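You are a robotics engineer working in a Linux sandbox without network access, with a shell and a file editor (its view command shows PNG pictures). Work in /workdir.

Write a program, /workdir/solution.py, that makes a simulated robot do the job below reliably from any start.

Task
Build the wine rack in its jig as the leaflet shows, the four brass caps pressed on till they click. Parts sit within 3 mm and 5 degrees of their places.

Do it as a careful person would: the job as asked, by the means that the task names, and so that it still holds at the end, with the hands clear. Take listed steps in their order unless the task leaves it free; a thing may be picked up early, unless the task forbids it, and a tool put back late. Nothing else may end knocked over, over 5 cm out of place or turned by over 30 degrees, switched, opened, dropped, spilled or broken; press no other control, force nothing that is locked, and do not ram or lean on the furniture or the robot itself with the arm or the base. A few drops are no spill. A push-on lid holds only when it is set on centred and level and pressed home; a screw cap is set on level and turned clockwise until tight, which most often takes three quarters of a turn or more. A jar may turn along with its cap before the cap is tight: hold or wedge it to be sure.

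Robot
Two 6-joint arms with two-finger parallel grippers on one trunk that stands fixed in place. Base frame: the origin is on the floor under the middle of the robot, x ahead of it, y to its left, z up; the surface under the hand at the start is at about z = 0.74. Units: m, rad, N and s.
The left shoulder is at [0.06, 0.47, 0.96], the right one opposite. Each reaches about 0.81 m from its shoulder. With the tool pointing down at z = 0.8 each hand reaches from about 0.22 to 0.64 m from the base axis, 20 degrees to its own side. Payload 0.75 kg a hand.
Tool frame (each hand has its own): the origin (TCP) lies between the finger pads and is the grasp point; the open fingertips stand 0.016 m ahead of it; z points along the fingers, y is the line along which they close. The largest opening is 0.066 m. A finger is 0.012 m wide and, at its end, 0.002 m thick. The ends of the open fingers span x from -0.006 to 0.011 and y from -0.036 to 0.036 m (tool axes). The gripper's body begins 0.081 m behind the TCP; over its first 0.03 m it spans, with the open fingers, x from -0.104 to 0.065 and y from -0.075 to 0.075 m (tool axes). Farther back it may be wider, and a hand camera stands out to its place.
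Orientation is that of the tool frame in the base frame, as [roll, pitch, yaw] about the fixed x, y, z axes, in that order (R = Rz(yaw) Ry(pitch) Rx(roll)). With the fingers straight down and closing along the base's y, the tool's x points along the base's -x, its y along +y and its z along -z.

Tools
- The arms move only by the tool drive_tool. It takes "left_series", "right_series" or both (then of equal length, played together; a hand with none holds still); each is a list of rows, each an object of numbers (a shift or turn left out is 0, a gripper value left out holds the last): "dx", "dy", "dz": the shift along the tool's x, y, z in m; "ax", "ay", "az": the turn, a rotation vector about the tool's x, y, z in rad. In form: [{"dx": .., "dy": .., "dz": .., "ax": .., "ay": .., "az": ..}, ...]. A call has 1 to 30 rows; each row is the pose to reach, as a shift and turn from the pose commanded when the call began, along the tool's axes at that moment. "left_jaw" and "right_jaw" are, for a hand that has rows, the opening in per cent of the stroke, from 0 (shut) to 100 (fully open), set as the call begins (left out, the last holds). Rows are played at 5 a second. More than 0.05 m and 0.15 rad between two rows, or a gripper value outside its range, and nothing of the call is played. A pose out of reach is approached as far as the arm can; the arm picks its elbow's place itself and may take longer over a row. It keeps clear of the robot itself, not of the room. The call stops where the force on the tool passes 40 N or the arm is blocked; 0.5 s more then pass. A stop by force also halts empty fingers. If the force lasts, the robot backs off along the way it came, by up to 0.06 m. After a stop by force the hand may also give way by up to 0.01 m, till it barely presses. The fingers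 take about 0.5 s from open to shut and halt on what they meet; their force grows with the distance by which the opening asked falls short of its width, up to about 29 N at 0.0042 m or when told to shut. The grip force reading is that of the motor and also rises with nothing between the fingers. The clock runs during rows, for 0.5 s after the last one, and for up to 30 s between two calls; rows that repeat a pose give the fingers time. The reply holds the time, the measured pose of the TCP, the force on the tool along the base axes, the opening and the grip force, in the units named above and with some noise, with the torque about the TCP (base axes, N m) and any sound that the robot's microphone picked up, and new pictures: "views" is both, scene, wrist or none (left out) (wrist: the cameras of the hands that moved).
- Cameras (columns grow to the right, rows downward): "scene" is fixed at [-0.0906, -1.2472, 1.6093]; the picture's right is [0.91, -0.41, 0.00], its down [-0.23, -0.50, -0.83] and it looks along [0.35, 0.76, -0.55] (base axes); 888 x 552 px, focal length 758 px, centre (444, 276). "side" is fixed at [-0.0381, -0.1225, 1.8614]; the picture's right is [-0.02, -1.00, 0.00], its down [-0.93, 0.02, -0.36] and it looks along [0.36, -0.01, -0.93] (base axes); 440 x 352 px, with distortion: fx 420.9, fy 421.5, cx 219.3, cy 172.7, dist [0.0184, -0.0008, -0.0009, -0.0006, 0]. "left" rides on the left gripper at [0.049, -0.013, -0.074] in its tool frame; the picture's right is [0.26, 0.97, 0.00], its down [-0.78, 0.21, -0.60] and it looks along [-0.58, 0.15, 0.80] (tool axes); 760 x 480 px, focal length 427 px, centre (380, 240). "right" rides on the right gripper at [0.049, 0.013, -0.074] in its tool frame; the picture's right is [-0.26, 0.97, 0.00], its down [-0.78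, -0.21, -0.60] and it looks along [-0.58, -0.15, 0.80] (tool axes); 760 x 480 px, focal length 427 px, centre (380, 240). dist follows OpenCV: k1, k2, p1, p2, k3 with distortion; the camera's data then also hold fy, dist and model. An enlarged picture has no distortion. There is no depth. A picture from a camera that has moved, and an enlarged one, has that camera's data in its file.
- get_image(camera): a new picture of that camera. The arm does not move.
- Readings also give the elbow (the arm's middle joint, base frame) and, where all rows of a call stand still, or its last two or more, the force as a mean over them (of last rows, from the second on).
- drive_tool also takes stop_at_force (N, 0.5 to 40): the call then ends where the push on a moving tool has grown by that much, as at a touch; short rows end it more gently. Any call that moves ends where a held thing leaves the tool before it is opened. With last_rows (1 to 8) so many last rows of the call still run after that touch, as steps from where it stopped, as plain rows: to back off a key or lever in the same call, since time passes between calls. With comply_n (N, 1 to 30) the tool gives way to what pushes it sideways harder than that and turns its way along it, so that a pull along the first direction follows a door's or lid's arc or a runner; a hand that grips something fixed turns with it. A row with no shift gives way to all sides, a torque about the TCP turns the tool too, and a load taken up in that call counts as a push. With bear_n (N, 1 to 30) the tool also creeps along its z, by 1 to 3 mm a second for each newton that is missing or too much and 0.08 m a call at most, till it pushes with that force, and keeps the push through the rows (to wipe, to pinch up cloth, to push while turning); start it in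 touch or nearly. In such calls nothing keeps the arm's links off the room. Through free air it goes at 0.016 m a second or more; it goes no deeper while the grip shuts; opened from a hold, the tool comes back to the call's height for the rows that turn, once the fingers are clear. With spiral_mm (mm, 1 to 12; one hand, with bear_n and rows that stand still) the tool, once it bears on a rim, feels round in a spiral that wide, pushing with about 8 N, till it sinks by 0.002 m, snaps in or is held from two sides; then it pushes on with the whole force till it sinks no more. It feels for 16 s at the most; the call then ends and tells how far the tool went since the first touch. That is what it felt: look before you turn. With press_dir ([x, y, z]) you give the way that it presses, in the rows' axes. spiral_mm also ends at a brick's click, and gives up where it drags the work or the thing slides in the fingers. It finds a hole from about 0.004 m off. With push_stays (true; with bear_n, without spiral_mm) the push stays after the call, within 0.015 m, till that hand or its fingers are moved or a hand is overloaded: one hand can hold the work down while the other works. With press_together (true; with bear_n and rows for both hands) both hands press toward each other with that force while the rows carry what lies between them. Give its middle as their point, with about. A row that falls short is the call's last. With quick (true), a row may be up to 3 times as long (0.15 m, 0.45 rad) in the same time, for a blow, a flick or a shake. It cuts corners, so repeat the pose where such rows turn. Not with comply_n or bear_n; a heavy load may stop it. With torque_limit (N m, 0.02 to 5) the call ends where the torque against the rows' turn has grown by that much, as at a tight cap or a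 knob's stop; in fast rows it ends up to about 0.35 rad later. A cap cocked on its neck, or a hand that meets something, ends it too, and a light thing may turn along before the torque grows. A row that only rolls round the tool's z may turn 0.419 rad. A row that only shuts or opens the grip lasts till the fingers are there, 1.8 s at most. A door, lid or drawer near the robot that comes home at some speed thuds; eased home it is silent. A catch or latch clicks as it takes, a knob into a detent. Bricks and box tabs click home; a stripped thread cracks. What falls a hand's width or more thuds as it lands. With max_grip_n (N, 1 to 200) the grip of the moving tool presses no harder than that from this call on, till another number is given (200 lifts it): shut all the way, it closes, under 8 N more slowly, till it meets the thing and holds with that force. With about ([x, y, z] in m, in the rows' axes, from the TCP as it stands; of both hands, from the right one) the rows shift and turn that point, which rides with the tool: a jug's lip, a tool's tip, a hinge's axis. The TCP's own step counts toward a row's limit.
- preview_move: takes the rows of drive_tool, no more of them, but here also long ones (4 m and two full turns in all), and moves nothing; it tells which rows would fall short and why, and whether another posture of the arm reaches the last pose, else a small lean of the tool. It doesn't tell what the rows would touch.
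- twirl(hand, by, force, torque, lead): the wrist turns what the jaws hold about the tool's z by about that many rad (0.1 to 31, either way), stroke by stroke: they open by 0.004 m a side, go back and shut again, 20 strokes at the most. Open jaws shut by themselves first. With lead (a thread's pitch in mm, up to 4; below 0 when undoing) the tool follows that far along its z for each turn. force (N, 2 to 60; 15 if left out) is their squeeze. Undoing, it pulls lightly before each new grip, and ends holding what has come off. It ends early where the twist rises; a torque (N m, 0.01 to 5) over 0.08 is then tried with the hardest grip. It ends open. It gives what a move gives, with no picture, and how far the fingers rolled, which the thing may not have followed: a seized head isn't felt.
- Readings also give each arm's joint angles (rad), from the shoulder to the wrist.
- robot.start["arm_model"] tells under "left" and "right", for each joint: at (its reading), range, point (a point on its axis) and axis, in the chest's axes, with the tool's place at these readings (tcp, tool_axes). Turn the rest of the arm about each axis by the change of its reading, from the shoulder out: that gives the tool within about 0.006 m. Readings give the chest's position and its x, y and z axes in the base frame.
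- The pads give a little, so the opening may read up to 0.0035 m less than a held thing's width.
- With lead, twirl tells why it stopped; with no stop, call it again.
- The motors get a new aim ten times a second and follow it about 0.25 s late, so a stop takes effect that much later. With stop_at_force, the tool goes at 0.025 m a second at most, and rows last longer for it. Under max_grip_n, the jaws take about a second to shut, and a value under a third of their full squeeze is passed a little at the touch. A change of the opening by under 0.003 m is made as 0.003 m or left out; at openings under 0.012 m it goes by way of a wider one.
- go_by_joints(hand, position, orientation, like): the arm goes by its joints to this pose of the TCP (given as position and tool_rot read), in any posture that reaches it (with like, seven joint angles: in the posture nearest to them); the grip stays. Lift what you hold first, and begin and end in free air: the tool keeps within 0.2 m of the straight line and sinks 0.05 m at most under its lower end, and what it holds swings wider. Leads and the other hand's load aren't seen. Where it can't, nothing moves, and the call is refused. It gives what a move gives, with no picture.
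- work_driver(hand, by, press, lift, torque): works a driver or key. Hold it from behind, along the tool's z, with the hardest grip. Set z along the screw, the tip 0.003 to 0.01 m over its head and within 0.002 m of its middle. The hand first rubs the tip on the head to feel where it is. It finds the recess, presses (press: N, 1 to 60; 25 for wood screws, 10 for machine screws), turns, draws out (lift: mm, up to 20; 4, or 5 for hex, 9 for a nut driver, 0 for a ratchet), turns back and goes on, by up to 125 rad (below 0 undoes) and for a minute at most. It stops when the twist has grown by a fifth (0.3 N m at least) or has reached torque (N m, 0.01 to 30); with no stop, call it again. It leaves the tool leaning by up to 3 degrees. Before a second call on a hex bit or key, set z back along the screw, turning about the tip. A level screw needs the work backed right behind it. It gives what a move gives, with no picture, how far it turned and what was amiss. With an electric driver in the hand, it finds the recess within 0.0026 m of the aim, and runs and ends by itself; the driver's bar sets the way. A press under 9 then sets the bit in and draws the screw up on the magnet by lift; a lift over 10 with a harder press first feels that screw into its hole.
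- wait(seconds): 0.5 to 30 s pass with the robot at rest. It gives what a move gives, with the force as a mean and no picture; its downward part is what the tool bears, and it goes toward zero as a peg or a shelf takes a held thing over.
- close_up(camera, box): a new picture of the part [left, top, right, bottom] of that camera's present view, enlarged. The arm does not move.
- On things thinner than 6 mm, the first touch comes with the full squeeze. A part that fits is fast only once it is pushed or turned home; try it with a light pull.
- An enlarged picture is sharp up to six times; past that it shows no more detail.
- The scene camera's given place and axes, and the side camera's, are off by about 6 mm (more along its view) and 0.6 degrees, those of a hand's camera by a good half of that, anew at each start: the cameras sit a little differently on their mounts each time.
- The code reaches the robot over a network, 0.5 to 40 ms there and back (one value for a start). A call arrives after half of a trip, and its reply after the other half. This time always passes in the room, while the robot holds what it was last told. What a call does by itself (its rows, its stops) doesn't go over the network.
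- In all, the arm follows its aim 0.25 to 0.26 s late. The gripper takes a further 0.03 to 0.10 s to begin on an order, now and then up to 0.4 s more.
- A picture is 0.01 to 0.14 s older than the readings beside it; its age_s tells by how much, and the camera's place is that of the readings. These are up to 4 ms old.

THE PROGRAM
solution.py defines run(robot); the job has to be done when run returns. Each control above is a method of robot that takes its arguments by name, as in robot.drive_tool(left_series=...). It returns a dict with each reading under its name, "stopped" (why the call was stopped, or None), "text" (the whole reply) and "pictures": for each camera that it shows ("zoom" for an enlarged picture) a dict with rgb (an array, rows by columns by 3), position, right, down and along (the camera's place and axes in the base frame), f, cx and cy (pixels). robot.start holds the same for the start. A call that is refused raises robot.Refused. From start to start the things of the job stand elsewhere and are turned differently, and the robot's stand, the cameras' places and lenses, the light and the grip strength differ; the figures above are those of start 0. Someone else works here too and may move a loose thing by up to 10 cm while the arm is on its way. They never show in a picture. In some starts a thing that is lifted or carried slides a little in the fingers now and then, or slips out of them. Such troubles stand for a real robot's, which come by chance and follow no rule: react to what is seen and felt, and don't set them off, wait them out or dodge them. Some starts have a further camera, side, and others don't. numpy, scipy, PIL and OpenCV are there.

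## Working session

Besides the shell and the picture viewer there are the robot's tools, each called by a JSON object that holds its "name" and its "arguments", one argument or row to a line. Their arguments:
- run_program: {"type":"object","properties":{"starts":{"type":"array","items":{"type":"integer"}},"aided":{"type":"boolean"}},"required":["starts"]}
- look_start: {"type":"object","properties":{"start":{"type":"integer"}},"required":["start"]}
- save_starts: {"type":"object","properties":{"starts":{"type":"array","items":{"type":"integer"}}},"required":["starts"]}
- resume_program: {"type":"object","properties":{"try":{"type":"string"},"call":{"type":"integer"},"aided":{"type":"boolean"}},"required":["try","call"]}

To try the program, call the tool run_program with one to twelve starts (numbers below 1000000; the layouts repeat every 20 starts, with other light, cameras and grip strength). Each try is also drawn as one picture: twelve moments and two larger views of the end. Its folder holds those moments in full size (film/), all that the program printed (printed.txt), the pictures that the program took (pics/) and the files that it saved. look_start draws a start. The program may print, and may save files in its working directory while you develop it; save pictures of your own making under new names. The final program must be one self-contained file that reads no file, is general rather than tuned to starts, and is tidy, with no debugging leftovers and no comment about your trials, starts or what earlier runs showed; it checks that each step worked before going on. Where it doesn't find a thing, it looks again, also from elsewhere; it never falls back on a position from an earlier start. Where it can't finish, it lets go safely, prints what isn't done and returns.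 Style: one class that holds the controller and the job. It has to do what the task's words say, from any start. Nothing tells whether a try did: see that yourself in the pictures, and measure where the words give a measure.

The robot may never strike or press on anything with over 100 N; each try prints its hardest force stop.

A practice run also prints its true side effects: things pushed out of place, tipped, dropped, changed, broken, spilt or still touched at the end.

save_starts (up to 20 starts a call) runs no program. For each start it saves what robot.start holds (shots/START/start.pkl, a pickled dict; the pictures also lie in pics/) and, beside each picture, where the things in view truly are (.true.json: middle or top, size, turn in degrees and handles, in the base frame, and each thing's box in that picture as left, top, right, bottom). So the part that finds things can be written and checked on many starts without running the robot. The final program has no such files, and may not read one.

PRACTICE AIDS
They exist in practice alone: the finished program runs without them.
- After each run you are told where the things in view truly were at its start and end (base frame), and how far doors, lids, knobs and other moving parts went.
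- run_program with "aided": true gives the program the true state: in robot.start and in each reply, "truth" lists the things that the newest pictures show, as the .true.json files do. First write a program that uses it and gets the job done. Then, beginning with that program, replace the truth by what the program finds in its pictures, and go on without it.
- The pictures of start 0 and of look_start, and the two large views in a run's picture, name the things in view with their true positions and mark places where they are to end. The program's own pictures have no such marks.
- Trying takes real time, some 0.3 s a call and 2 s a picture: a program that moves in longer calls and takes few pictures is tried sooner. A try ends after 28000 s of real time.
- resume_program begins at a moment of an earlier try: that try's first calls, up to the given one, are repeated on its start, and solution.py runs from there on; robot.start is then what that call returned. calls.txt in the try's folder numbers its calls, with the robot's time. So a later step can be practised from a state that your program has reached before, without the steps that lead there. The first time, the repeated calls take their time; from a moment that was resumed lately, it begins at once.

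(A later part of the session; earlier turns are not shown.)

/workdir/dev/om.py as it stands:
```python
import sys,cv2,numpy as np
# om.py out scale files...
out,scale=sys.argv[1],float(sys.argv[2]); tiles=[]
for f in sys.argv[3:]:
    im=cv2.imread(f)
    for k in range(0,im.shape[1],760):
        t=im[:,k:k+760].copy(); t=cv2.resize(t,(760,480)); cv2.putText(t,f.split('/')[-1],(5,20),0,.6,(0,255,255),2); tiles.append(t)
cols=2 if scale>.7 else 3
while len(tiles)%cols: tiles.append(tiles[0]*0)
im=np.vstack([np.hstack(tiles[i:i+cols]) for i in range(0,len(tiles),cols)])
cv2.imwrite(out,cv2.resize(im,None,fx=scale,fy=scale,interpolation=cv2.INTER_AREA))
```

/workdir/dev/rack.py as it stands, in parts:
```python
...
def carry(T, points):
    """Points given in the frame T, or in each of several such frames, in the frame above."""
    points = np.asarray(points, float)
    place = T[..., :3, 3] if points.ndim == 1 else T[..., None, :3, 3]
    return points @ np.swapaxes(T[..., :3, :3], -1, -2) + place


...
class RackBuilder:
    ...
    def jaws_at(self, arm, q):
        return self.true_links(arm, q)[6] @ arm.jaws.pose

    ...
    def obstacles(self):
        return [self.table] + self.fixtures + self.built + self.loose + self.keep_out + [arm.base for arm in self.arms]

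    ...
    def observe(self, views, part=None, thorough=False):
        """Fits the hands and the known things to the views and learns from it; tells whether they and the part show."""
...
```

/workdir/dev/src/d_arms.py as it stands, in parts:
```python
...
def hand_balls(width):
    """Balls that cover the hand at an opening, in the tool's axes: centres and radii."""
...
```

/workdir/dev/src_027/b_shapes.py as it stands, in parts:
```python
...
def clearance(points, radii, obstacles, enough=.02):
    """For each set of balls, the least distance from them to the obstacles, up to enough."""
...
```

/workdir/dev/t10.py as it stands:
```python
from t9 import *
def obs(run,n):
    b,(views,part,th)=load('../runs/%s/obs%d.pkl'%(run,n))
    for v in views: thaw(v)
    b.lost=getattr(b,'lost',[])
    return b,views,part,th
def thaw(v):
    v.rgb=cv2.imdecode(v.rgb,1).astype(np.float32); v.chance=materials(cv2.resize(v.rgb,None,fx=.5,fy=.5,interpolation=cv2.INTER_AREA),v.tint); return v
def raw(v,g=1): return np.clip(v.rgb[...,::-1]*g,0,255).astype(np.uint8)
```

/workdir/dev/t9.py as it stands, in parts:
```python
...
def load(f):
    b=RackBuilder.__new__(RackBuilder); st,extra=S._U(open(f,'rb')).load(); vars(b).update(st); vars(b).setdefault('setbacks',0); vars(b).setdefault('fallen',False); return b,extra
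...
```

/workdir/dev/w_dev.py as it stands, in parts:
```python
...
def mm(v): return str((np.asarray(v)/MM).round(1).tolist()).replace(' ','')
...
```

{"name": "run_program", "arguments": {
  "starts": [56,51,55,60]
}}

```text
start 56: the program ran to its end; ended at 1277 s after 736 calls; force stops 0; side effects: none; picture: runs/028_start56/film.png
truly, at the start (base frame, m): oak rail middle [0.306, 0.256, 0.749], turned -91.0 degrees; oak rail middle [0.386, -0.369, 0.749], turned 94.0 degrees; oak cross bar middle [0.485, -0.285, 0.749], turned -86.0 degrees; oak cross bar middle [0.444, 0.331, 0.749], turned -94.0 degrees; dark cross bar middle [0.544, 0.287, 0.749], turned -85.0 degrees; dark key bar middle [0.61, -0.314, 0.749], turned -96.0 degrees; oak rail middle [0.365, 0.324, 0.749], turned -98.0 degrees; oak rail middle [0.312, -0.27, 0.749], turned -94.0 degrees; oak cross bar middle [0.437, -0.257, 0.749], turned -89.0 degrees; oak cross bar middle [0.494, 0.325, 0.749], turned -90.0 degrees; dark cross bar middle [0.536, -0.262, 0.749], turned -87.0 degrees; dark key bar middle [0.6, 0.313, 0.749], turned -91.0 degrees; oak post middle [0.648, 0.19, 0.819], turned 90.0 degrees; oak post middle [0.648, 0.14, 0.819], turned 90.0 degrees; oak post middle [0.648, 0.09, 0.819], turned 90.0 degrees; oak post middle [0.648, 0.04, 0.819], turned 90.0 degrees
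truly, at the end (base frame, m): oak rail middle [0.361, 0.014, 0.881], turned 90.0 degrees; oak rail middle [0.569, 0.015, 0.758], turned -90.0 degrees; oak cross bar middle [0.464, -0.089, 0.758], turned 0.0 degrees; oak cross bar middle [0.466, 0.118, 0.881], turned 0.0 degrees; dark cross bar middle [0.465, 0.015, 0.758], turned 0.0 degrees; dark key bar middle [0.465, 0.015, 0.758], turned -90.0 degrees; oak rail middle [0.569, 0.014, 0.881], turned -90.0 degrees; oak rail middle [0.361, 0.015, 0.758], turned 90.0 degrees; oak cross bar middle [0.465, -0.09, 0.881], turned 0.0 degrees; oak cross bar middle [0.466, 0.119, 0.758], turned -180.0 degrees; dark cross bar middle [0.465, 0.014, 0.881], turned -180.0 degrees; dark key bar middle [0.465, 0.014, 0.881], turned -90.0 degrees; oak post middle [0.361, -0.089, 0.824], turned 45.0 degrees; oak post middle [0.362, 0.118, 0.824], turned -3.0 degrees; oak post middle [0.57, 0.118, 0.824], turned 30.0 degrees; oak post middle [0.569, -0.09, 0.824], turned 45.0 degrees
The rack is built; all caps have clicked.
built 20

start 51: the program ran to its end; ended at 1316 s after 778 calls; force stops 0; side effects: none; picture: runs/028_start51/film.png
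truly, at the start (base frame, m): oak rail middle [0.295, 0.184, 0.749], turned -90.0 degrees; oak rail middle [0.382, -0.518, 0.749], turned -96.0 degrees; oak cross bar middle [0.478, -0.352, 0.749], turned -92.0 degrees; oak cross bar middle [0.437, 0.205, 0.749], turned -96.0 degrees; dark cross bar middle [0.552, 0.242, 0.749], turned -85.0 degrees; dark key bar middle [0.616, -0.405, 0.749], turned -89.0 degrees; oak rail middle [0.37, 0.206, 0.749], turned -83.0 degrees; oak rail middle [0.308, -0.337, 0.749], turned -90.0 degrees; oak cross bar middle [0.433, -0.394, 0.749], turned -89.0 degrees; oak cross bar middle [0.492, 0.214, 0.749], turned -91.0 degrees; dark cross bar middle [0.54, -0.413, 0.749], turned -87.0 degrees; dark key bar middle [0.599, 0.2, 0.749], turned -90.0 degrees; oak post middle [0.648, 0.09, 0.819], turned 90.0 degrees; oak post middle [0.648, 0.04, 0.819], turned 90.0 degrees; oak post middle [0.648, -0.01, 0.819], turned 90.0 degrees; oak post middle [0.648, -0.06, 0.819], turned 90.0 degrees
truly, at the end (base frame, m): oak rail middle [0.361, -0.085, 0.881], turned 90.0 degrees; oak rail middle [0.569, -0.085, 0.881], turned 90.0 degrees; oak cross bar middle [0.465, -0.189, 0.758], turned -180.0 degrees; oak cross bar middle [0.465, 0.019, 0.758], turned 0.0 degrees; dark cross bar middle [0.465, -0.085, 0.881], turned 0.0 degrees; dark key bar middle [0.465, -0.085, 0.758], turned -90.0 degrees; oak rail middle [0.361, -0.085, 0.758], turned 90.0 degrees; oak rail middle [0.569, -0.085, 0.758], turned 90.0 degrees; oak cross bar middle [0.465, -0.189, 0.881], turned -180.0 degrees; oak cross bar middle [0.465, 0.019, 0.881], turned 0.0 degrees; dark cross bar middle [0.465, -0.084, 0.758], turned 0.0 degrees; dark key bar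 middle [0.465, -0.085, 0.881], turned -90.0 degrees; oak post middle [0.361, 0.019, 0.824], turned -30.0 degrees; oak post middle [0.569, 0.019, 0.824], turned 30.0 degrees; oak post middle [0.361, -0.189, 0.824], turned 30.0 degrees; oak post middle [0.569, -0.189, 0.824], turned 165.0 degrees
The rack is built; all caps have clicked.
built 20

start 55: the program ran to its end; ended at 1275 s after 759 calls; force stops 0; side effects: none; picture: runs/028_start55/film.png
truly, at the start (base frame, m): oak rail middle [0.32, 0.182, 0.749], turned -95.0 degrees; oak rail middle [0.385, -0.353, 0.749], turned 95.0 degrees; oak cross bar middle [0.492, -0.382, 0.749], turned -90.0 degrees; oak cross bar middle [0.671, 0.243, 0.749], turned -80.0 degrees; dark cross bar middle [0.534, 0.225, 0.749], turned -90.0 degrees; dark key bar middle [0.589, -0.375, 0.749], turned -89.0 degrees; oak rail middle [0.414, 0.193, 0.749], turned -80.0 degrees; oak rail middle [0.315, -0.326, 0.749], turned -82.0 degrees; oak cross bar middle [0.441, -0.42, 0.749], turned -91.0 degrees; oak cross bar middle [0.476, 0.2, 0.749], turned -91.0 degrees; dark cross bar middle [0.54, -0.409, 0.749], turned -91.0 degrees; dark key bar middle [0.602, 0.22, 0.749], turned -92.0 degrees; oak post middle [0.648, 0.09, 0.819], turned 90.0 degrees; oak post middle [0.648, 0.04, 0.819], turned 90.0 degrees; oak post middle [0.648, -0.01, 0.819], turned 90.0 degrees; oak post middle [0.648, -0.06, 0.819], turned 90.0 degrees
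truly, at the end (base frame, m): oak rail middle [0.361, -0.085, 0.758], turned 90.0 degrees; oak rail middle [0.569, -0.084, 0.881], turned 90.0 degrees; oak cross bar middle [0.466, -0.189, 0.881], turned 0.0 degrees; oak cross bar middle [0.465, 0.019, 0.881], turned 0.0 degrees; dark cross bar middle [0.466, -0.085, 0.881], turned 0.0 degrees; dark key bar middle [0.465, -0.085, 0.758], turned -90.0 degrees; oak rail middle [0.361, -0.085, 0.881], turned 90.0 degrees; oak rail middle [0.569, -0.085, 0.758], turned 90.0 degrees; oak cross bar middle [0.465, -0.189, 0.758], turned 180.0 degrees; oak cross bar middle [0.465, 0.019, 0.758], turned 0.0 degrees; dark cross bar middle [0.465, -0.085, 0.758], turned 0.0 degrees; dark key bar middle [0.466, -0.085, 0.881], turned -90.0 degrees; oak post middle [0.361, 0.019, 0.824], turned 14.0 degrees; oak post middle [0.569, 0.019, 0.824], turned 75.0 degrees; oak post middle [0.361, -0.189, 0.824], turned -165.0 degrees; oak post middle [0.569, -0.188, 0.824], turned 166.0 degrees
The rack is built; all caps have clicked.
built 20

start 60: the program ran to its end; ended at 2787 s after 1632 calls; force stops 1, the hardest at 40 N; side effects: none; picture: runs/028_start60/film.png
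truly, at the start (base frame, m): oak rail middle [0.27, 0.169, 0.749], turned -92.0 degrees; oak rail middle [0.338, -0.46, 0.749], turned -91.0 degrees; oak cross bar middle [0.435, -0.45, 0.749], turned -92.0 degrees; oak cross bar middle [0.394, 0.183, 0.749], turned -93.0 degrees; dark cross bar middle [0.487, 0.136, 0.749], turned -91.0 degrees; dark key bar middle [0.6, -0.488, 0.749], turned 95.0 degrees; oak rail middle [0.33, 0.168, 0.749], turned -99.0 degrees; oak rail middle [0.273, -0.402, 0.749], turned -86.0 degrees; oak cross bar middle [0.388, -0.428, 0.749], turned -90.0 degrees; oak cross bar middle [0.442, 0.164, 0.749], turned -91.0 degrees; dark cross bar middle [0.494, -0.43, 0.749], turned -84.0 degrees; dark key bar middle [0.536, 0.136, 0.749], turned -92.0 degrees; oak post middle [0.598, 0.04, 0.819], turned 90.0 degrees; oak post middle [0.598, -0.01, 0.819], turned 90.0 degrees; oak post middle [0.598, -0.06, 0.819], turned 90.0 degrees; oak post middle [0.598, -0.11, 0.819], turned 90.0 degrees
truly, at the end (base frame, m): oak rail middle [0.519, -0.134, 0.881], turned -90.0 degrees; oak rail middle [0.311, -0.135, 0.881], turned 90.0 degrees; oak cross bar middle [0.416, -0.239, 0.758], turned 180.0 degrees; oak cross bar middle [0.415, -0.031, 0.758], turned 180.0 degrees; dark cross bar middle [0.416, -0.134, 0.881], turned 0.0 degrees; dark key bar middle [0.415, -0.135, 0.758], turned -90.0 degrees; oak rail middle [0.311, -0.135, 0.758], turned 90.0 degrees; oak rail middle [0.519, -0.135, 0.758], turned 90.0 degrees; oak cross bar middle [0.416, -0.238, 0.881], turned -180.0 degrees; oak cross bar middle [0.415, -0.03, 0.881], turned 0.0 degrees; dark cross bar middle [0.415, -0.135, 0.758], turned 180.0 degrees; dark key bar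 middle [0.415, -0.134, 0.881], turned -90.0 degrees; oak post middle [0.311, -0.031, 0.824], turned -30.0 degrees; oak post middle [0.519, -0.03, 0.824], turned 152.0 degrees; oak post middle [0.52, -0.238, 0.824], turned 15.0 degrees; oak post middle [0.311, -0.239, 0.824], turned -59.0 degrees
Not done. Still to be fitted: cap.
built 19
```

```bash
cd /workdir/runs; for s in 56 51 55; do echo "=== $s"; head -3 028_start$s/dbg.txt| cut -c1-60; grep -nE 'PLAN.*(74.0|cap right cost [2-9])|False|LOSE|STOP|failed|ASIDE|LETGO|EXC|END' 028_start$s/dbg.txt | grep -v 'obs False . 0.0mm 0.00d  0' | cut -c1-150 ; done; s=60; echo "=== $s"; grep -nE 'PLAN|False|LOSE|survey|STOP|HEARD|failed|ASIDE|LETGO|EXC|END' 028_start$s/dbg.txt | cut -c1-150 | sed -n '7,$p'
```

```text
=== 56
8 9   obs True l 16.1mm 2.48d  0.5s
8 9   obs True l 13.7mm 2.30d  0.3s
8 9   obs True r 8.5mm 4.07d  0.4s
19:54 73 PLAN 0 cap right cost 2.3 tilt 30 roll 0 at [0.0,0.0,8.8] from [154.6,-111.7,-8.0] to [-160.0,44.0,-8.0] 6.8s
31:75 141 PLAN 0 rail right cost 0.5 tilt 36 roll 0 at [74.0,0.0,6.0] from [-78.5,-384.1,0.8] to [104.0,0.0,9.0] 6.3s
65:131 241 PLAN 2 cross left cost -0.5 tilt 6 roll 0 at [-74.0,0.0,4.5] from [27.8,310.2,1.2] to [0.0,104.0,9.0] 4.6s
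121:234 411 PLAN 5 key right cost -0.4 tilt 12 roll 0 at [-74.0,0.0,4.9] from [145.8,-330.4,0.3] to [0.0,0.0,9.0] 2.5s
211:396 690 PLAN 10 rail left cost -0.2 tilt 42 roll 0 at [74.0,0.0,6.1] from [-99.7,308.9,0.7] to [104.0,0.0,132.0] 1.7s
283:522 899 PLAN 14 middle right cost -0.4 tilt 24 roll 0 at [-74.0,0.0,5.6] from [71.3,-277.8,-1.2] to [0.0,0.0,132.0] 0.8s
414:736 1277 END built 20 cpu 255
=== 51
8 8   obs True l 5.9mm 1.10d  0.3s
8 8   obs True l 1.3mm 0.14d  0.3s
8 8   obs True r 13.9mm 3.39d  0.4s
31:73 127 PLAN 0 cap right cost 2.3 tilt 36 roll 0 at [-0.0,0.0,9.0] from [153.0,-15.8,-8.0] to [-160.0,-28.0,-8.0] 5.7s
43:96 174 PLAN 0 rail right cost -0.3 tilt 24 roll 0 at [74.0,0.0,5.6] from [-156.7,-251.8,0.8] to [104.0,0.0,9.0] 6.3s
77:152 276 PLAN 2 cross left cost -0.4 tilt 12 roll 0 at [74.0,0.0,4.9] from [-28.1,290.6,0.9] to [0.0,104.0,9.0] 4.4s
131:244 416 PLAN 5 key right cost -0.4 tilt 6 roll 0 at [-74.0,0.0,4.5] from [152.6,-320.6,-0.1] to [0.0,0.0,9.0] 2.2s
221:411 708 PLAN 10 rail right cost -0.3 tilt 30 roll 0 at [74.0,0.0,5.8] from [-83.3,-433.4,0.7] to [104.0,0.0,132.0] 1.3s
293:540 921 PLAN 14 middle left cost 0.7 tilt -42 roll 0 at [74.0,-0.0,6.1] from [87.4,326.8,-0.1] to [0.0,0.0,132.0] 0.9s
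299:552 947    STOP stopped in row 5 (left hand): the held thing left the tool; the commanded pose is now the 
300:552 947   travel failed left [ 1.2  -0.42  0.89 -1.55 -0.19  3.09]
301:552 947  LOSE middle [106.8,318.3,146.6]
306:563 965 PLAN 14 middle left cost 0.7 tilt -42 roll 0 at [74.0,-0.0,6.1] from [98.4,334.7,0.9] to [0.0,0.0,132.0] 0.7s
441:778 1316 END built 20 cpu 263
=== 55
8 9   obs True l 77.4mm 17.06d  0.4s
8 9   obs True l 36.3mm 5.90d  0.4s
8 9   obs True r 21.5mm 2.90d  0.5s
31:75 140 PLAN 0 cap right cost 2.8 tilt -42 roll 0 at [0.0,-0.0,9.1] from [209.7,-34.9,-8.0] to [-88.0,164.0,-8.0] 4.2s
43:94 173 PLAN 0 rail right cost -0.2 tilt 24 roll 0 at [74.0,0.0,5.6] from [-149.5,-240.2,0.9] to [104.0,0.0,9.0] 6.7s
77:151 278 PLAN 2 cross left cost -0.5 tilt 6 roll 0 at [74.0,0.0,4.5] from [11.9,285.6,0.9] to [0.0,104.0,9.0] 3.8s
131:246 422 PLAN 5 key right cost -0.5 tilt 6 roll 0 at [-74.0,0.0,4.5] from [124.9,-289.6,-0.1] to [0.0,0.0,9.0] 1.8s
133:252 443  take False width 30.0
134:252 443 PLAN 5 key right cost -0.5 tilt 6 roll 0 at [-74.0,0.0,4.5] from [71.5,-351.2,0.1] to [0.0,0.0,9.0] 2.4s
225:414 716 PLAN 10 rail right cost -0.3 tilt 30 roll 0 at [-74.0,0.0,5.8] from [-79.5,-268.0,0.6] to [104.0,0.0,132.0] 1.1s
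297:544 935 PLAN 14 middle left cost 0.5 tilt -42 roll 0 at [74.0,-0.0,6.1] from [69.1,311.0,-0.0] to [0.0,0.0,132.0] 0.9s
435:759 1275 END built 20 cpu 255
=== 60
18:55 76 survey [] []
19:55 76 PLAN 0 cap right cost 1.3 tilt 24 roll 0 at [-0.0,-0.0,8.6] from [167.6,-34.0,-8.0] to [176.0,-148.0,-8.0] 6.3s
31:75 137 PLAN 0 rail right cost -0.3 tilt 24 roll 0 at [74.0,0.0,5.6] from [-142.8,-267.9,1.1] to [104.0,0.0,9.0] 8.7s
49:108 195 PLAN 1 rail left cost 0.2 tilt 30 roll 0 at [-20.0,0.0,0.8] from [-85.6,303.9,1.2] to [-104.0,0.0,9.0] 9.3s
62:134 247  enter False [[0.1,1.5,4.5],[1.1,1.5,0.8]]
68:141 253  enter False [[-0.5,0.1,4.8],[-0.6,0.1,1.6]]
74:148 260  enter False [[0.4,0.8,4.3],[0.6,0.8,0.9]]
79:154 264  enter False [[-0.8,1.2,4.7],[-0.8,1.2,0.2]]
89:165 275 PLAN 2 cross left cost -0.4 tilt 12 roll 0 at [-74.0,0.0,4.9] from [-20.3,318.6,1.0] to [0.0,104.0,9.0] 11.3s
102:186 316  enter False [[0.1,0.4,7.9],[0.2,-0.0,0.5]]
107:192 321  enter False [[0.2,0.5,5.7],[0.3,-0.4,0.4]]
117:205 333 PLAN 3 cross right cost 0.0 tilt 6 roll 0 at [-20.0,0.0,-0.5] from [18.6,-315.7,1.0] to [0.0,-104.0,9.0] 7.5s
135:236 382 PLAN 4 middle right cost 0.0 tilt 6 roll 0 at [-20.0,0.0,-0.5] from [78.9,-295.6,0.5] to [0.0,0.0,9.0] 6.5s
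154:270 442 PLAN 5 key right cost -0.4 tilt 6 roll 0 at [74.0,0.0,4.5] from [187.3,-353.5,0.2] to [0.0,0.0,9.0] 7.2s
172:300 494 PLAN 6 middle left cost 1.8 tilt 6 roll 0 at [-20.0,0.0,-0.5] from [71.9,271.5,0.6] to [-88.0,284.0,1.0] 14.1s
184:320 542 PLAN 6 post right cost 0.1 tilt 36 roll 0 at [0.0,0.0,50.0] from [182.4,24.1,13.8] to [-104.0,-104.0,18.0] 13.6s
202:352 614 PLAN 7 cap right cost 4.9 tilt -43 roll 14 at [-0.5,-0.5,12.9] from [221.2,56.6,-8.0] to [128.0,-172.0,-8.0] 7.3s
206:364 641  take False width 32.0
207:364 641 PLAN 7 cap right cost 4.7 tilt -48 roll 13 at [-0.6,-0.6,15.7] from [221.7,57.0,-8.0] to [128.0,-172.0,-8.0] 8.2s
208:367 652   obs False r 0.0mm 0.00d part [0.0,0.0,0.0] [0.0, -0.0, 0.0]  [sup 0.59 part 3,7/12 fill 0.53] [sup 0.60 part 3,4/8 fill 0.51] [sup 0.61 
209:367 652  LOSE cap [221.7,57.0,-8.0]
210:367 652  take False width 32.0
228:427 749 survey [] []
229:427 749 PLAN 7 cap right cost 5.3 tilt -50 roll 13 at [-0.9,-0.9,15.1] from [220.9,61.2,-8.0] to [128.0,-172.0,-8.0] 9.1s
230:432 774   obs False r 0.0mm 0.00d part [-0.0,0.0,0.0] [0.0, 0.0, -0.0]  [sup 0.63 part 6,11/11 fill 0.55] [sup 0.63 part 5,11/11 fill 0.53] [sup 0
231:432 774  LOSE cap [220.9,61.2,-8.0]
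232:432 774  take False width 32.0
236:445 805 survey [] []
237:445 805 PLAN 7 cap right cost 5.1 tilt -48 roll 14 at [-0.3,-0.4,13.4] from [220.7,61.3,-8.0] to [128.0,-172.0,-8.0] 8.1s
240:455 834   settle False 4 [[-2.6,-0.5,-4.2],[-2.6,-0.5,-4.2]]
241:456 836  take False width 32.0
242:456 836 PLAN 7 cap right cost 5.1 tilt -47 roll 15 at [0.0,0.0,13.4] from [221.4,62.0,-8.0] to [128.0,-172.0,-8.0] 8.3s
246:468 860  take False width 32.0
261:519 939 survey [] []
262:519 939 PLAN 7 post left cost 0.3 tilt 42 roll 0 at [0.0,0.0,65.1] from [183.0,175.2,13.4] to [-104.0,104.0,18.0] 13.0s
280:550 1003 PLAN 8 cap right cost 5.6 tilt -50 roll 14 at [0.8,0.9,15.6] from [219.2,59.8,-7.8] to [128.0,-172.0,-8.0] 8.3s
284:562 1032  take False width 32.0
285:562 1032 PLAN 8 post right cost 0.2 tilt 36 roll 0 at [0.0,0.0,50.0] from [183.0,75.3,13.2] to [104.0,-104.0,18.0] 7.8s
303:596 1088 PLAN 9 cap right cost 4.3 tilt -31 roll 11 at [1.6,0.3,12.8] from [211.9,57.0,-7.8] to [128.0,-172.0,-8.0] 8.0s
307:607 1118    STOP stopped in row 3 (right hand): the force on the tool passed its limit at 40 N (the reading
308:607 1118  take False width 0.0
309:607 1118  LOSE cap [211.7,56.6,3.9]
313:621 1141 survey [] []
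314:621 1141 PLAN 9 cap right cost 3.6 tilt -32 roll 12 at [0.1,0.0,14.3] from [216.1,49.5,-8.0] to [128.0,-172.0,-8.0] 7.9s
320:632 1172    STOP stopped in row 6 (right hand): the held thing left the tool; the commanded pose is now the
321:632 1172   travel failed right [-0.   -0.02 -0.01 -0.02  0.03  0.02]
322:632 1172  LOSE cap [129.3,-172.9,29.9]
340:691 1254 survey [] []
341:691 1254 PLAN 9 post right cost 0.7 tilt 54 roll 0 at [0.0,0.0,50.0] from [182.8,125.0,13.7] to [104.0,104.0,18.0] 4.0s
359:724 1311 PLAN 10 rail right cost -0.3 tilt -18 roll 0 at [-74.0,0.0,5.3] from [-145.7,304.4,0.4] to [104.0,0.0,132.0] 1.5s
377:756 1375 PLAN 11 rail right cost 0.2 tilt 18 roll 0 at [20.0,0.0,0.3] from [-77.2,-326.0,0.4] to [-104.0,0.0,132.0] 0.7s
395:786 1419 PLAN 12 cross left cost 0.2 tilt 24 roll 0 at [20.0,0.0,0.6] from [26.7,299.9,-0.1] to [0.0,104.0,132.0] 1.4s
414:826 1486 PLAN 13 cross right cost 0.1 tilt 12 roll 0 at [20.0,0.0,-0.1] from [-27.4,-294.4,0.2] to [0.0,-104.0,132.0] 0.7s
432:857 1528 PLAN 14 middle right cost 0.7 tilt -30 roll 0 at [20.0,-0.0,0.8] from [-89.1,287.2,-0.9] to [0.0,0.0,132.0] 0.7s
448:885 1578  enter False [[0.3,0.1,-6.8],[0.3,0.7,-2.8]]
453:891 1581  enter False [[-0.2,-0.7,7.9],[-0.4,-1.4,0.3]]
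459:898 1588  enter False [[0.7,0.3,-0.3],[0.6,1.0,6.2]]
470:912 1603 PLAN 15 key left cost 0.5 tilt 36 roll 0 at [34.0,0.0,1.0] from [121.1,271.7,-0.5] to [0.0,0.0,132.0] 0.6s
472:916 1615  take False width 29.9
473:916 1615 PLAN 15 key left cost 0.4 tilt 36 roll 0 at [34.0,0.0,1.0] from [122.3,313.7,-0.4] to [0.0,0.0,132.0] 0.7s
475:919 1619  take False width 29.9
485:956 1675   obs False r 0.0mm 0.00d  0.6s
487:962 1683   obs False r 0.0mm 0.00d  0.5s
488:965 1687   obs False r 0.0mm 0.00d  0.6s
490:968 1691 survey [] []
491:968 1691 PLAN 15 key left cost 0.7 tilt -36 roll 0 at [60.0,-0.0,1.0] from [120.8,271.0,-0.0] to [0.0,0.0,132.0] 0.6s
510:999 1736 PLAN 16 cap right cost 0.0 tilt 6 roll 0 at [-0.0,0.0,7.5] from [176.4,-315.0,-7.9] to [-104.0,-104.0,143.0] 2.7s
511:1003 1749   obs False r 0.0mm 0.00d part [0.0,-0.0,0.0] [0.0, 0.0, 0.0]  [sup 0.45 part 13,17/58 fill 0.77] [sup 0.46 part 15,19/58 fill 0.73] [su
512:1003 1749  LOSE cap [176.4,-315.0,-7.9]
513:1003 1749  take False width 31.9
517:1016 1770 survey [] []
518:1016 1770 PLAN 16 cap right cost 0.0 tilt 6 roll 0 at [0.0,-0.0,7.5] from [172.9,-312.6,-8.0] to [-104.0,-104.0,143.0] 3.0s
519:1021 1787   obs False r 0.0mm 0.00d part [0.0,0.0,0.0] [-0.0, -0.0, 0.0]  [sup 0.51 part 21,26/58 fill 0.81] [sup 0.49 part 20,25/58 fill 0.81] [s
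520:1021 1787  LOSE cap [172.9,-312.6,-8.0]
521:1021 1787  take False width 31.9
524:1034 1809   obs False l 0.0mm 0.00d  0.5s
526:1040 1816   obs False l 0.0mm 0.00d  0.6s
531:1058 1844   obs False r 0.0mm 0.00d  0.1s
533:1064 1851   obs False r 0.0mm 0.00d  0.6s
534:1067 1855   obs False r 0.0mm 0.00d  0.5s
536:1073 1864   obs False r 0.0mm 0.00d  0.5s
539:1079 1872 survey [] []
540:1079 1872 PLAN 16 cap right cost 0.0 tilt -0 roll 0 at [0.0,0.0,7.0] from [173.0,-311.7,-8.0] to [-104.0,-104.0,143.0] 2.8s
541:1083 1886   obs False r 0.0mm 0.00d part [0.0,0.0,0.0] [0.0, 0.0, -0.0]  [sup 0.49 part 20,27/58 fill 0.76] [sup 0.50 part 21,27/58 fill 0.78] [su
542:1083 1886  LOSE cap [173.0,-311.7,-8.0]
543:1083 1886  take False width 31.9
547:1092 1901 survey [] []
548:1092 1901 PLAN 16 cap right cost 0.0 tilt -6 roll 0 at [0.0,0.0,7.5] from [173.4,-312.3,-8.0] to [-104.0,-104.0,143.0] 3.7s
552:1101 1920  take False width 32.2
553:1101 1920 PLAN 16 cap right cost 0.1 tilt 12 roll 0 at [0.0,0.0,7.9] from [176.7,-148.0,-8.3] to [-104.0,-104.0,143.0] 3.0s
575:1138 1981    HEARD snap
579:1139 1983 PLAN 17 cap right cost 0.0 tilt 6 roll 0 at [0.0,0.0,7.5] from [175.2,-311.0,-8.0] to [-104.0,104.0,143.0] 2.6s
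580:1143 1995   obs False r 0.0mm 0.00d part [0.0,0.0,0.0] [-0.0, -0.0, -0.0]  [sup 0.45 part 14,21/57 fill 0.72] [sup 0.53 part 21,27/57 fill 0.77] [
581:1143 1995  LOSE cap [175.2,-311.0,-8.0]
582:1143 1995  take False width 32.0
586:1155 2017 survey [] []
587:1155 2017 PLAN 17 cap right cost 0.0 tilt 6 roll 0 at [-0.0,0.0,7.5] from [172.2,-310.6,-8.0] to [-104.0,104.0,143.0] 3.0s
588:1159 2028   obs False r 0.0mm 0.00d part [0.0,0.0,-0.0] [0.0, 0.0, -0.0]  [sup 0.49 part 19,20/59 fill 0.83] [sup 0.47 part 17,18/58 fill 0.77] [s
589:1159 2028  LOSE cap [172.2,-310.6,-8.0]
590:1159 2028  take False width 32.0
593:1172 2049   obs False l 0.0mm 0.00d  0.1s
595:1178 2057   obs False l 0.0mm 0.00d  0.1s
608:1217 2114 survey [] []
609:1217 2114 PLAN 17 cap left cost 0.4 tilt -30 roll 0 at [-0.0,0.0,8.8] from [197.2,232.6,-8.2] to [-104.0,104.0,143.0] 2.3s
630:1250 2169    HEARD snap
634:1251 2171 PLAN 18 cap right cost 0.0 tilt -0 roll 0 at [0.0,0.0,7.0] from [130.3,-397.2,-8.7] to [104.0,-104.0,143.0] 1.2s
656:1289 2234    HEARD snap
660:1290 2236 PLAN 19 cap right cost 0.1 tilt 30 roll 0 at [0.0,0.0,8.8] from [173.1,-313.7,-8.0] to [104.0,104.0,143.0] 0.9s
661:1294 2247   obs False r 0.0mm 0.00d part [0.0,0.0,-0.0] [-0.0, 0.0, -0.0]  0.8s
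662:1294 2247  LOSE cap [173.1,-313.7,-8.0]
663:1294 2247  take False width 32.0
664:1300 2260   obs False r 0.0mm 0.00d  0.6s
667:1306 2268 survey [] []
668:1306 2268 PLAN 19 cap right cost 0.1 tilt 30 roll 0 at [0.0,0.0,8.8] from [171.5,-309.6,-8.0] to [104.0,104.0,143.0] 0.6s
669:1310 2276   obs False r 0.0mm 0.00d part [-0.0,-0.0,-0.0] [-0.0, -0.0, 0.0]  0.5s
670:1310 2276  LOSE cap [171.5,-309.6,-8.0]
671:1310 2276  take False width 32.0
674:1323 2296   obs False l 0.0mm 0.00d  0.5s
676:1329 2304   obs False l 0.0mm 0.00d  0.1s
677:1332 2306   obs False l 0.0mm 0.00d  0.6s
681:1347 2332   obs False r 0.0mm 0.00d  0.2s
683:1353 2339   obs False r 0.0mm 0.00d  0.1s
684:1356 2342   obs False r 0.0mm 0.00d  0.1s
686:1362 2351   obs False r 0.0mm 0.00d  0.2s
687:1365 2354   obs False r 0.0mm 0.00d  0.5s
689:1368 2359 survey [] []
690:1368 2359 PLAN 19 cap right cost 0.1 tilt 30 roll 0 at [0.0,0.0,8.8] from [172.3,-310.0,-8.0] to [104.0,104.0,143.0] 0.6s
691:1372 2369   obs False r 0.0mm 0.00d part [0.0,0.0,0.0] [0.0, -0.0, -0.0]  0.6s
692:1372 2369  LOSE cap [172.3,-310.0,-8.0]
693:1372 2369  take False width 32.0
697:1381 2382 survey [] []
698:1381 2382 PLAN 19 cap right cost 0.2 tilt -30 roll 0 at [-0.0,-0.0,8.8] from [171.5,-309.7,-8.0] to [104.0,104.0,143.0] 0.6s
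702:1391 2401  take False width 32.2
703:1391 2401 PLAN 19 cap right cost 0.1 tilt 24 roll 0 at [0.0,0.0,8.6] from [173.6,-305.7,-7.9] to [104.0,104.0,143.0] 0.7s
704:1394 2406   obs False r 0.0mm 0.00d part [0.0,0.0,0.0] [0.0, 0.0, 0.0]  0.6s
705:1394 2406  LOSE cap [173.6,-305.7,-7.9]
706:1394 2406  take False width 32.2
709:1407 2428   obs False l 0.0mm 0.00d  0.2s
711:1413 2435   obs False l 0.0mm 0.00d  0.1s
712:1416 2438   obs False l 0.0mm 0.00d  0.1s
724:1453 2493 survey [] []
725:1453 2493 PLAN 19 cap right cost 0.5 tilt -18 roll 0 at [-0.0,0.0,8.3] from [172.2,-309.8,-8.0] to [104.0,104.0,143.0] 0.6s
732:1471 2528   obs False r 0.0mm 0.00d l 0.0mm 0.00d part [-0.0,0.0,-0.0] [0.0, -0.0, 0.0]  [sup 0.61 part 34,51/100 fill 0.70] [sup 0.61 part 34,53/
733:1471 2528  ASIDE
744:1494 2568 PLAN 19 cap right cost 0.5 tilt 18 roll 0 at [0.0,0.0,8.3] from [153.5,-171.8,-8.0] to [104.0,104.0,143.0] 0.7s
745:1498 2578   obs False r 0.0mm 0.00d part [0.0,0.0,0.0] [0.0, 0.0, 0.0]  [sup 0.51 part 20,28/57 fill 0.74] [sup 0.52 part 21,28/57 fill 0.74] [sup
746:1498 2578  LOSE cap [153.5,-171.8,-8.0]
747:1498 2578  take False width 32.2
751:1508 2592 survey [] []
752:1508 2592 PLAN 19 cap right cost 0.3 tilt -36 roll 0 at [0.0,0.0,9.0] from [153.6,-174.4,-8.0] to [104.0,104.0,143.0] 0.5s
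759:1524 2623   obs False r 0.0mm 0.00d l 0.0mm 0.00d part [0.0,-0.0,0.0] [0.0, -0.0, 0.0]  [sup 0.61 part 34,42/92 fill 0.74] [sup 0.61 part 34,43/92
760:1524 2623  ASIDE
769:1546 2657   obs False l 0.0mm 0.00d  0.4s
771:1552 2665   obs False l 0.0mm 0.00d  0.1s
772:1555 2668   obs False l 0.0mm 0.00d  0.5s
778:1576 2700   obs False r 0.0mm 0.00d  0.6s
781:1582 2708 survey [] []
782:1582 2708 PLAN 19 cap right cost 0.2 tilt -24 roll 0 at [0.0,-0.0,8.6] from [177.0,-150.4,-8.0] to [104.0,104.0,143.0] 0.5s
789:1599 2736   obs False r 0.0mm 0.00d l 0.0mm 0.00d part [-0.0,0.0,0.0] [0.0, 0.0, 0.0]  [sup 0.62 part 32,50/90 fill 0.73] [sup 0.61 part 28,46/86 
790:1599 2736  ASIDE
794:1607 2750   settle False 2 [[-2.6,0.3,-4.7],[-2.6,0.3,-4.7]]
798:1616 2763   settle False 2 [[-3.3,-0.3,-4.3],[-3.3,-0.3,-4.3]]
802:1623 2770   settle False 2 [[-3.7,-0.5,-4.8],[-3.7,-0.5,-4.8]]
803:1623 2770  LETGO
804:1624 2771  LOSE cap [180.2,-171.2,-3.3]
805:1632 2787 END built 19 cpu 598
```

```bash
cd /workdir/dev; sed -n '202,210p;237,246p;280,284p;303,322p' ../runs/028_start60/dbg.txt | cut -c1-170; R=../runs/028_start60; ls $R | grep -E 'o0(35|36|45|46|55|56|60|62)'| tr '\n' ' '; python3 om.py m1.png 0.6 $R/o035[5-9].jpg $R/o0367.jpg $R/o055[1-9].jpg $R/o060*.jpg $R/o062[4-9].jpg $R/o1003.jpg $R/o1294.jpg $R/o1498.jpg
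```

```text
352 614 PLAN 7 cap right cost 4.9 tilt -43 roll 14 at [-0.5,-0.5,12.9] from [221.2,56.6,-8.0] to [128.0,-172.0,-8.0] 7.3s
356 630   obs True r 1.4mm 0.15d part [0.5,0.4,0.0] [0.0, -0.0, 0.0]  [sup 0.70 part 17,22/22 fill 0.82] 0.2s
357 632   settle True 1 [[1.3,1.1,0.6],[1.3,1.1,0.6]]
361 636   settle True 4 [[-1.9,-0.0,-3.3],[-1.9,-0.0,-3.3]]
364 641  take False width 32.0
364 641 PLAN 7 cap right cost 4.7 tilt -48 roll 13 at [-0.6,-0.6,15.7] from [221.7,57.0,-8.0] to [128.0,-172.0,-8.0] 8.2s
367 652   obs False r 0.0mm 0.00d part [0.0,0.0,0.0] [0.0, -0.0, 0.0]  [sup 0.59 part 3,7/12 fill 0.53] [sup 0.60 part 3,4/8 fill 0.51] [sup 0.61 part 3,3/7 fill 0.54] [s
367 652  LOSE cap [221.7,57.0,-8.0]
367 652  take False width 32.0
445 805 PLAN 7 cap right cost 5.1 tilt -48 roll 14 at [-0.3,-0.4,13.4] from [220.7,61.3,-8.0] to [128.0,-172.0,-8.0] 8.1s
450 828   obs True r 0.6mm 0.12d part [0.7,0.7,0.0] [0.0, -0.0, -0.1]  [sup 0.68 part 11,16/16 fill 0.73] 0.2s
451 829   settle True 1 [[-0.4,0.7,2.4],[-0.4,0.7,2.4]]
455 834   settle False 4 [[-2.6,-0.5,-4.2],[-2.6,-0.5,-4.2]]
456 836  take False width 32.0
456 836 PLAN 7 cap right cost 5.1 tilt -47 roll 15 at [0.0,0.0,13.4] from [221.4,62.0,-8.0] to [128.0,-172.0,-8.0] 8.3s
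459 847   obs True r 0.6mm 0.11d part [0.1,0.0,0.0] [0.0, -0.0, -0.1]  [sup 0.65 part 11,16/16 fill 0.67] 0.2s
461 850   settle True 2 [[1.1,0.5,1.7],[1.1,0.5,1.7]]
465 855   settle True 4 [[-2.0,-0.2,-3.9],[-2.0,-0.2,-3.9]]
468 860  take False width 32.0
550 1003 PLAN 8 cap right cost 5.6 tilt -50 roll 14 at [0.8,0.9,15.6] from [219.2,59.8,-7.8] to [128.0,-172.0,-8.0] 8.3s
554 1020   obs True r 0.4mm 0.11d part [0.3,0.3,0.1] [-0.0, -0.0, 0.0]  [sup 0.62 part 8,13/13 fill 0.62] 0.2s
555 1022   settle True 1 [[-1.3,0.5,0.6],[-1.3,0.5,0.6]]
559 1027   settle True 4 [[-1.6,-0.3,-2.7],[-1.6,-0.3,-2.7]]
562 1032  take False width 32.0
596 1088 PLAN 9 cap right cost 4.3 tilt -31 roll 11 at [1.6,0.3,12.8] from [211.9,57.0,-7.8] to [128.0,-172.0,-8.0] 8.0s
600 1109   obs True r 0.3mm 0.07d part [0.0,0.1,0.0] [-0.0, -0.0, 0.0]  [sup 0.72 part 10,13/14 fill 0.87] 0.1s
601 1111   settle True 1 [[0.9,0.3,-0.3],[0.9,0.3,-0.3]]
605 1116   settle True 4 [[-1.7,-0.0,-2.1],[-1.7,-0.0,-2.1]]
607 1118    STOP stopped in row 3 (right hand): the force on the tool passed its limit at 40 N (the reading
607 1118  take False width 0.0
607 1118  LOSE cap [211.7,56.6,3.9]
615 1132   obs True r 0.1mm 0.06d  0.2s
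618 1138   obs True r 0.1mm 0.04d  0.3s
621 1141   obs True r 0.2mm 0.00d  0.2s
621 1141 survey [] []
621 1141 PLAN 9 cap right cost 3.6 tilt -32 roll 12 at [0.1,0.0,14.3] from [216.1,49.5,-8.0] to [128.0,-172.0,-8.0] 7.9s
625 1158   obs True r 0.5mm 0.11d part [0.4,0.1,0.0] [0.0, -0.0, 0.1]  [sup 0.73 part 12,15/16 fill 0.69] 0.1s
626 1160   settle True 1 [[1.4,0.3,2.1],[1.4,0.3,2.1]]
627 1161   settle True 1 [[-0.2,-0.7,0.2],[-0.2,-0.7,0.2]]
630 1164   obs True r 0.5mm 0.07d part [0.0,-0.2,-0.3] [0.1, -1.2, -0.1]  [sup 0.65 part 21,23/50 fill 0.88] 0.2s
630 1164  take True width 20.2
632 1172    STOP stopped in row 6 (right hand): the held thing left the tool; the commanded pose is now the
632 1172   travel failed right [-0.   -0.02 -0.01 -0.02  0.03  0.02]
632 1172  LOSE cap [129.3,-172.9,29.9]
o0352.jpg o0356.jpg o0367.jpg o0450.jpg o0459.jpg o0550.jpg o0554.jpg o0600.jpg o0621.jpg o0625.jpg 
```

View /workdir/dev/m1.png

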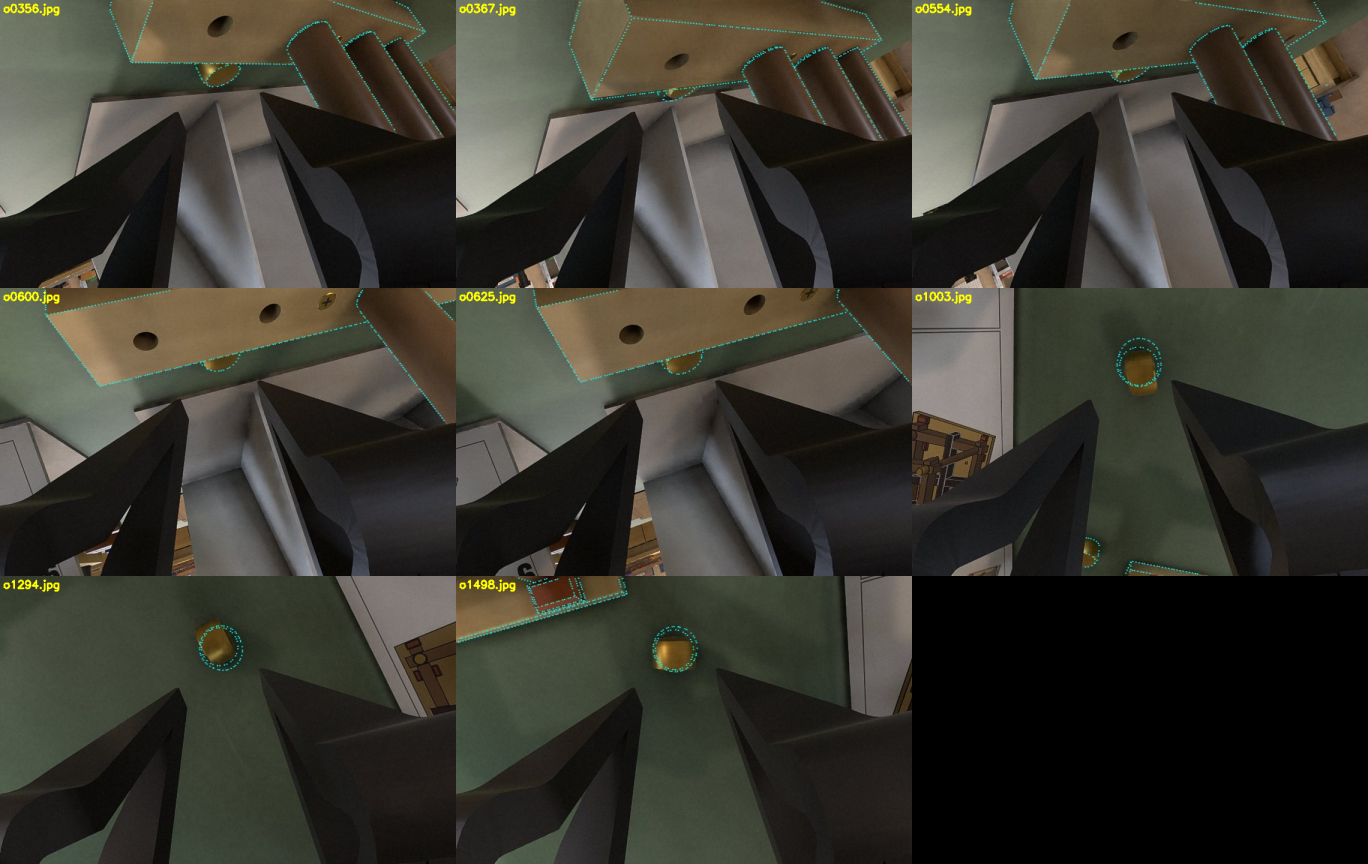

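```bash
cd /workdir/dev; sed -n '/^def post_shape/,/^SHAPES/p' src/b_shapes.py; grep -n 'CAP_\|^FINGER' src/b_shapes.py | head; cat > t28.py <<'E'
from t10 import *
D={d[0]:d for d in pickle.load(open('../runs/028_start60/drives.pkl','rb'))}
A={a[0]:a for a in pickle.load(open('../runs/028_start60/all.pkl','rb'))}
for n,calls in ((356,(359,361)),(450,(453,455)),(554,(557,559)),(600,(603,605)),(625,(627,))):
    b,views,part,th=obs('028_start60',n); b.observe(views,part); arm=views[0].arm
    for c in calls:
        q=D[c][5]; pts,rad=hand_balls(.032); T=b.jaws_at(arm,q); P=carry(T,pts); out=[]
        for o in b.obstacles():
            if o is part: continue
            d=clearance(P[:,None],np.zeros(1),[o],.03)-rad; k=d.argmin()
            if d[k]<.006: out.append((getattr(o,'kind',None) or 'wall',round(d[k]*1e3,1),mm(pts[k])))
        print(n,c,np.round(A[c][4]['right_contact_force'],0),q.round(2),out)
E
python3 t28.py
```

```text
def post_shape():
    """A post along z about its lower shoulder."""
    R, r, low, high = POST_RADIUS, TENON_RADIUS, -LOWER_TENON, POST_LENGTH + UPPER_TENON
    return turned_shape([(OAK, [(R - 1, 0), (R, 1), (R, POST_LENGTH - 1), (R - 1, POST_LENGTH)]),
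                         (BEECH, [(r - 1.2, low), (r, low + 1.2), (r, 0)]),
                         (BEECH, [(r, POST_LENGTH), (r, high - 1.2), (r - 1.2, high)])],
                        [(0, 0, -10), (0, 0, high - 10)])


def cap_shape():
    """A cap along z about the middle of its open end."""
    profile = [(CAP_RADIUS, 0), (CAP_RADIUS, CAP_HEIGHT - 2.5), (CAP_RADIUS - 1.5, CAP_HEIGHT)]
    return turned_shape([(BRASS, profile)], [(0, 0, 0)])


def finger_shape(side):
    """A finger in the tool's axes, the pad at its tip on the plane y = 0."""
    loops = [oblong(x, side * y, hx, hy, z) for x, y, hx, hy, z in FINGER]
    profile = ((20, -36), (29, -47), (31.5, -55), (29, -62), (20, -70), (-22, -70), (-24, -55), (-19, -36))
    knuckle = [[x, side * y, z] for y in (4, 30) for x, z in profile]
    return make_shape([(ROBOT, np.concatenate(loops)), (ROBOT, np.array(knuckle))], block_edges(loops)[1:])


SHAPES = dict(jig=jig_shape(), holder=holder_shape(), post=post_shape(), cap=cap_shape(),
6:CAP_RADIUS, CAP_HEIGHT = 11, 13
10:FINGER = ((.65, 14.5, 18.85, 9.55, -34), (4.7, .9, 5, .9, 16))
149:    profile = [(CAP_RADIUS, 0), (CAP_RADIUS, CAP_HEIGHT - 2.5), (CAP_RADIUS - 1.5, CAP_HEIGHT)]
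356 359 [ 4.  1. -1.] [ 0.47  1.15  0.84  0.76  0.61 -0.68] [('holder', np.float64(1.8), '[11.4,21.7,6.3]'), ('post', np.float64(-1.0), '[-20.0,43.0,-42.0]')]
356 361 [ 3.  1. -1.] [ 0.48  1.15  0.84  0.76  0.6  -0.69] [('holder', np.float64(1.8), '[11.4,21.7,6.3]'), ('post', np.float64(-1.1), '[-20.0,43.0,-42.0]')]
450 453 [-1. -1.  1.] [ 0.47  1.14  0.9   0.97  0.55 -0.93] [('holder', np.float64(0.5), '[11.4,21.7,6.3]'), ('post', np.float64(-1.4), '[-16.0,38.0,-34.0]')]
450 455 [-15.  -6.   5.] [ 0.47  1.15  0.88  0.96  0.56 -0.93] [('holder', np.float64(1.6), '[11.4,21.7,6.3]'), ('post', np.float64(-1.6), '[-16.0,38.0,-34.0]')]
554 557 [17.  8. -4.] [ 0.48  1.12  0.97  1.09  0.49 -1.04] [('holder', np.float64(0.2), '[11.4,21.7,6.3]'), ('post', np.float64(-2.5), '[-13.9,35.3,-27.3]')]
554 559 [ 1.  1. -0.] [ 0.48  1.11  0.97  1.09  0.49 -1.02] [('holder', np.float64(0.3), '[11.4,21.7,6.3]'), ('post', np.float64(-2.2), '[-13.9,35.3,-27.3]')]
600 603 [ 3.  1. -2.] [ 0.61  1.16  0.72 -0.07  0.71  0.52] [('holder', np.float64(1.9), '[11.4,21.7,6.3]'), ('post', np.float64(2.7), '[-21.0,69.0,-85.0]')]
600 605 [-7. -6. -1.] [ 0.61  1.16  0.72 -0.07  0.71  0.53] [('holder', np.float64(1.8), '[11.4,21.7,6.3]'), ('post', np.float64(3.2), '[-21.0,69.0,-85.0]')]
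625 627 [ 2.  2. -2.] [ 0.59  1.12  0.8  -0.02  0.64  0.47] [('wall', np.float64(5.7), '[10.3,-19.0,13.0]'), ('holder', np.float64(1.7), '[12.5,17.7,-0.4]')]
```

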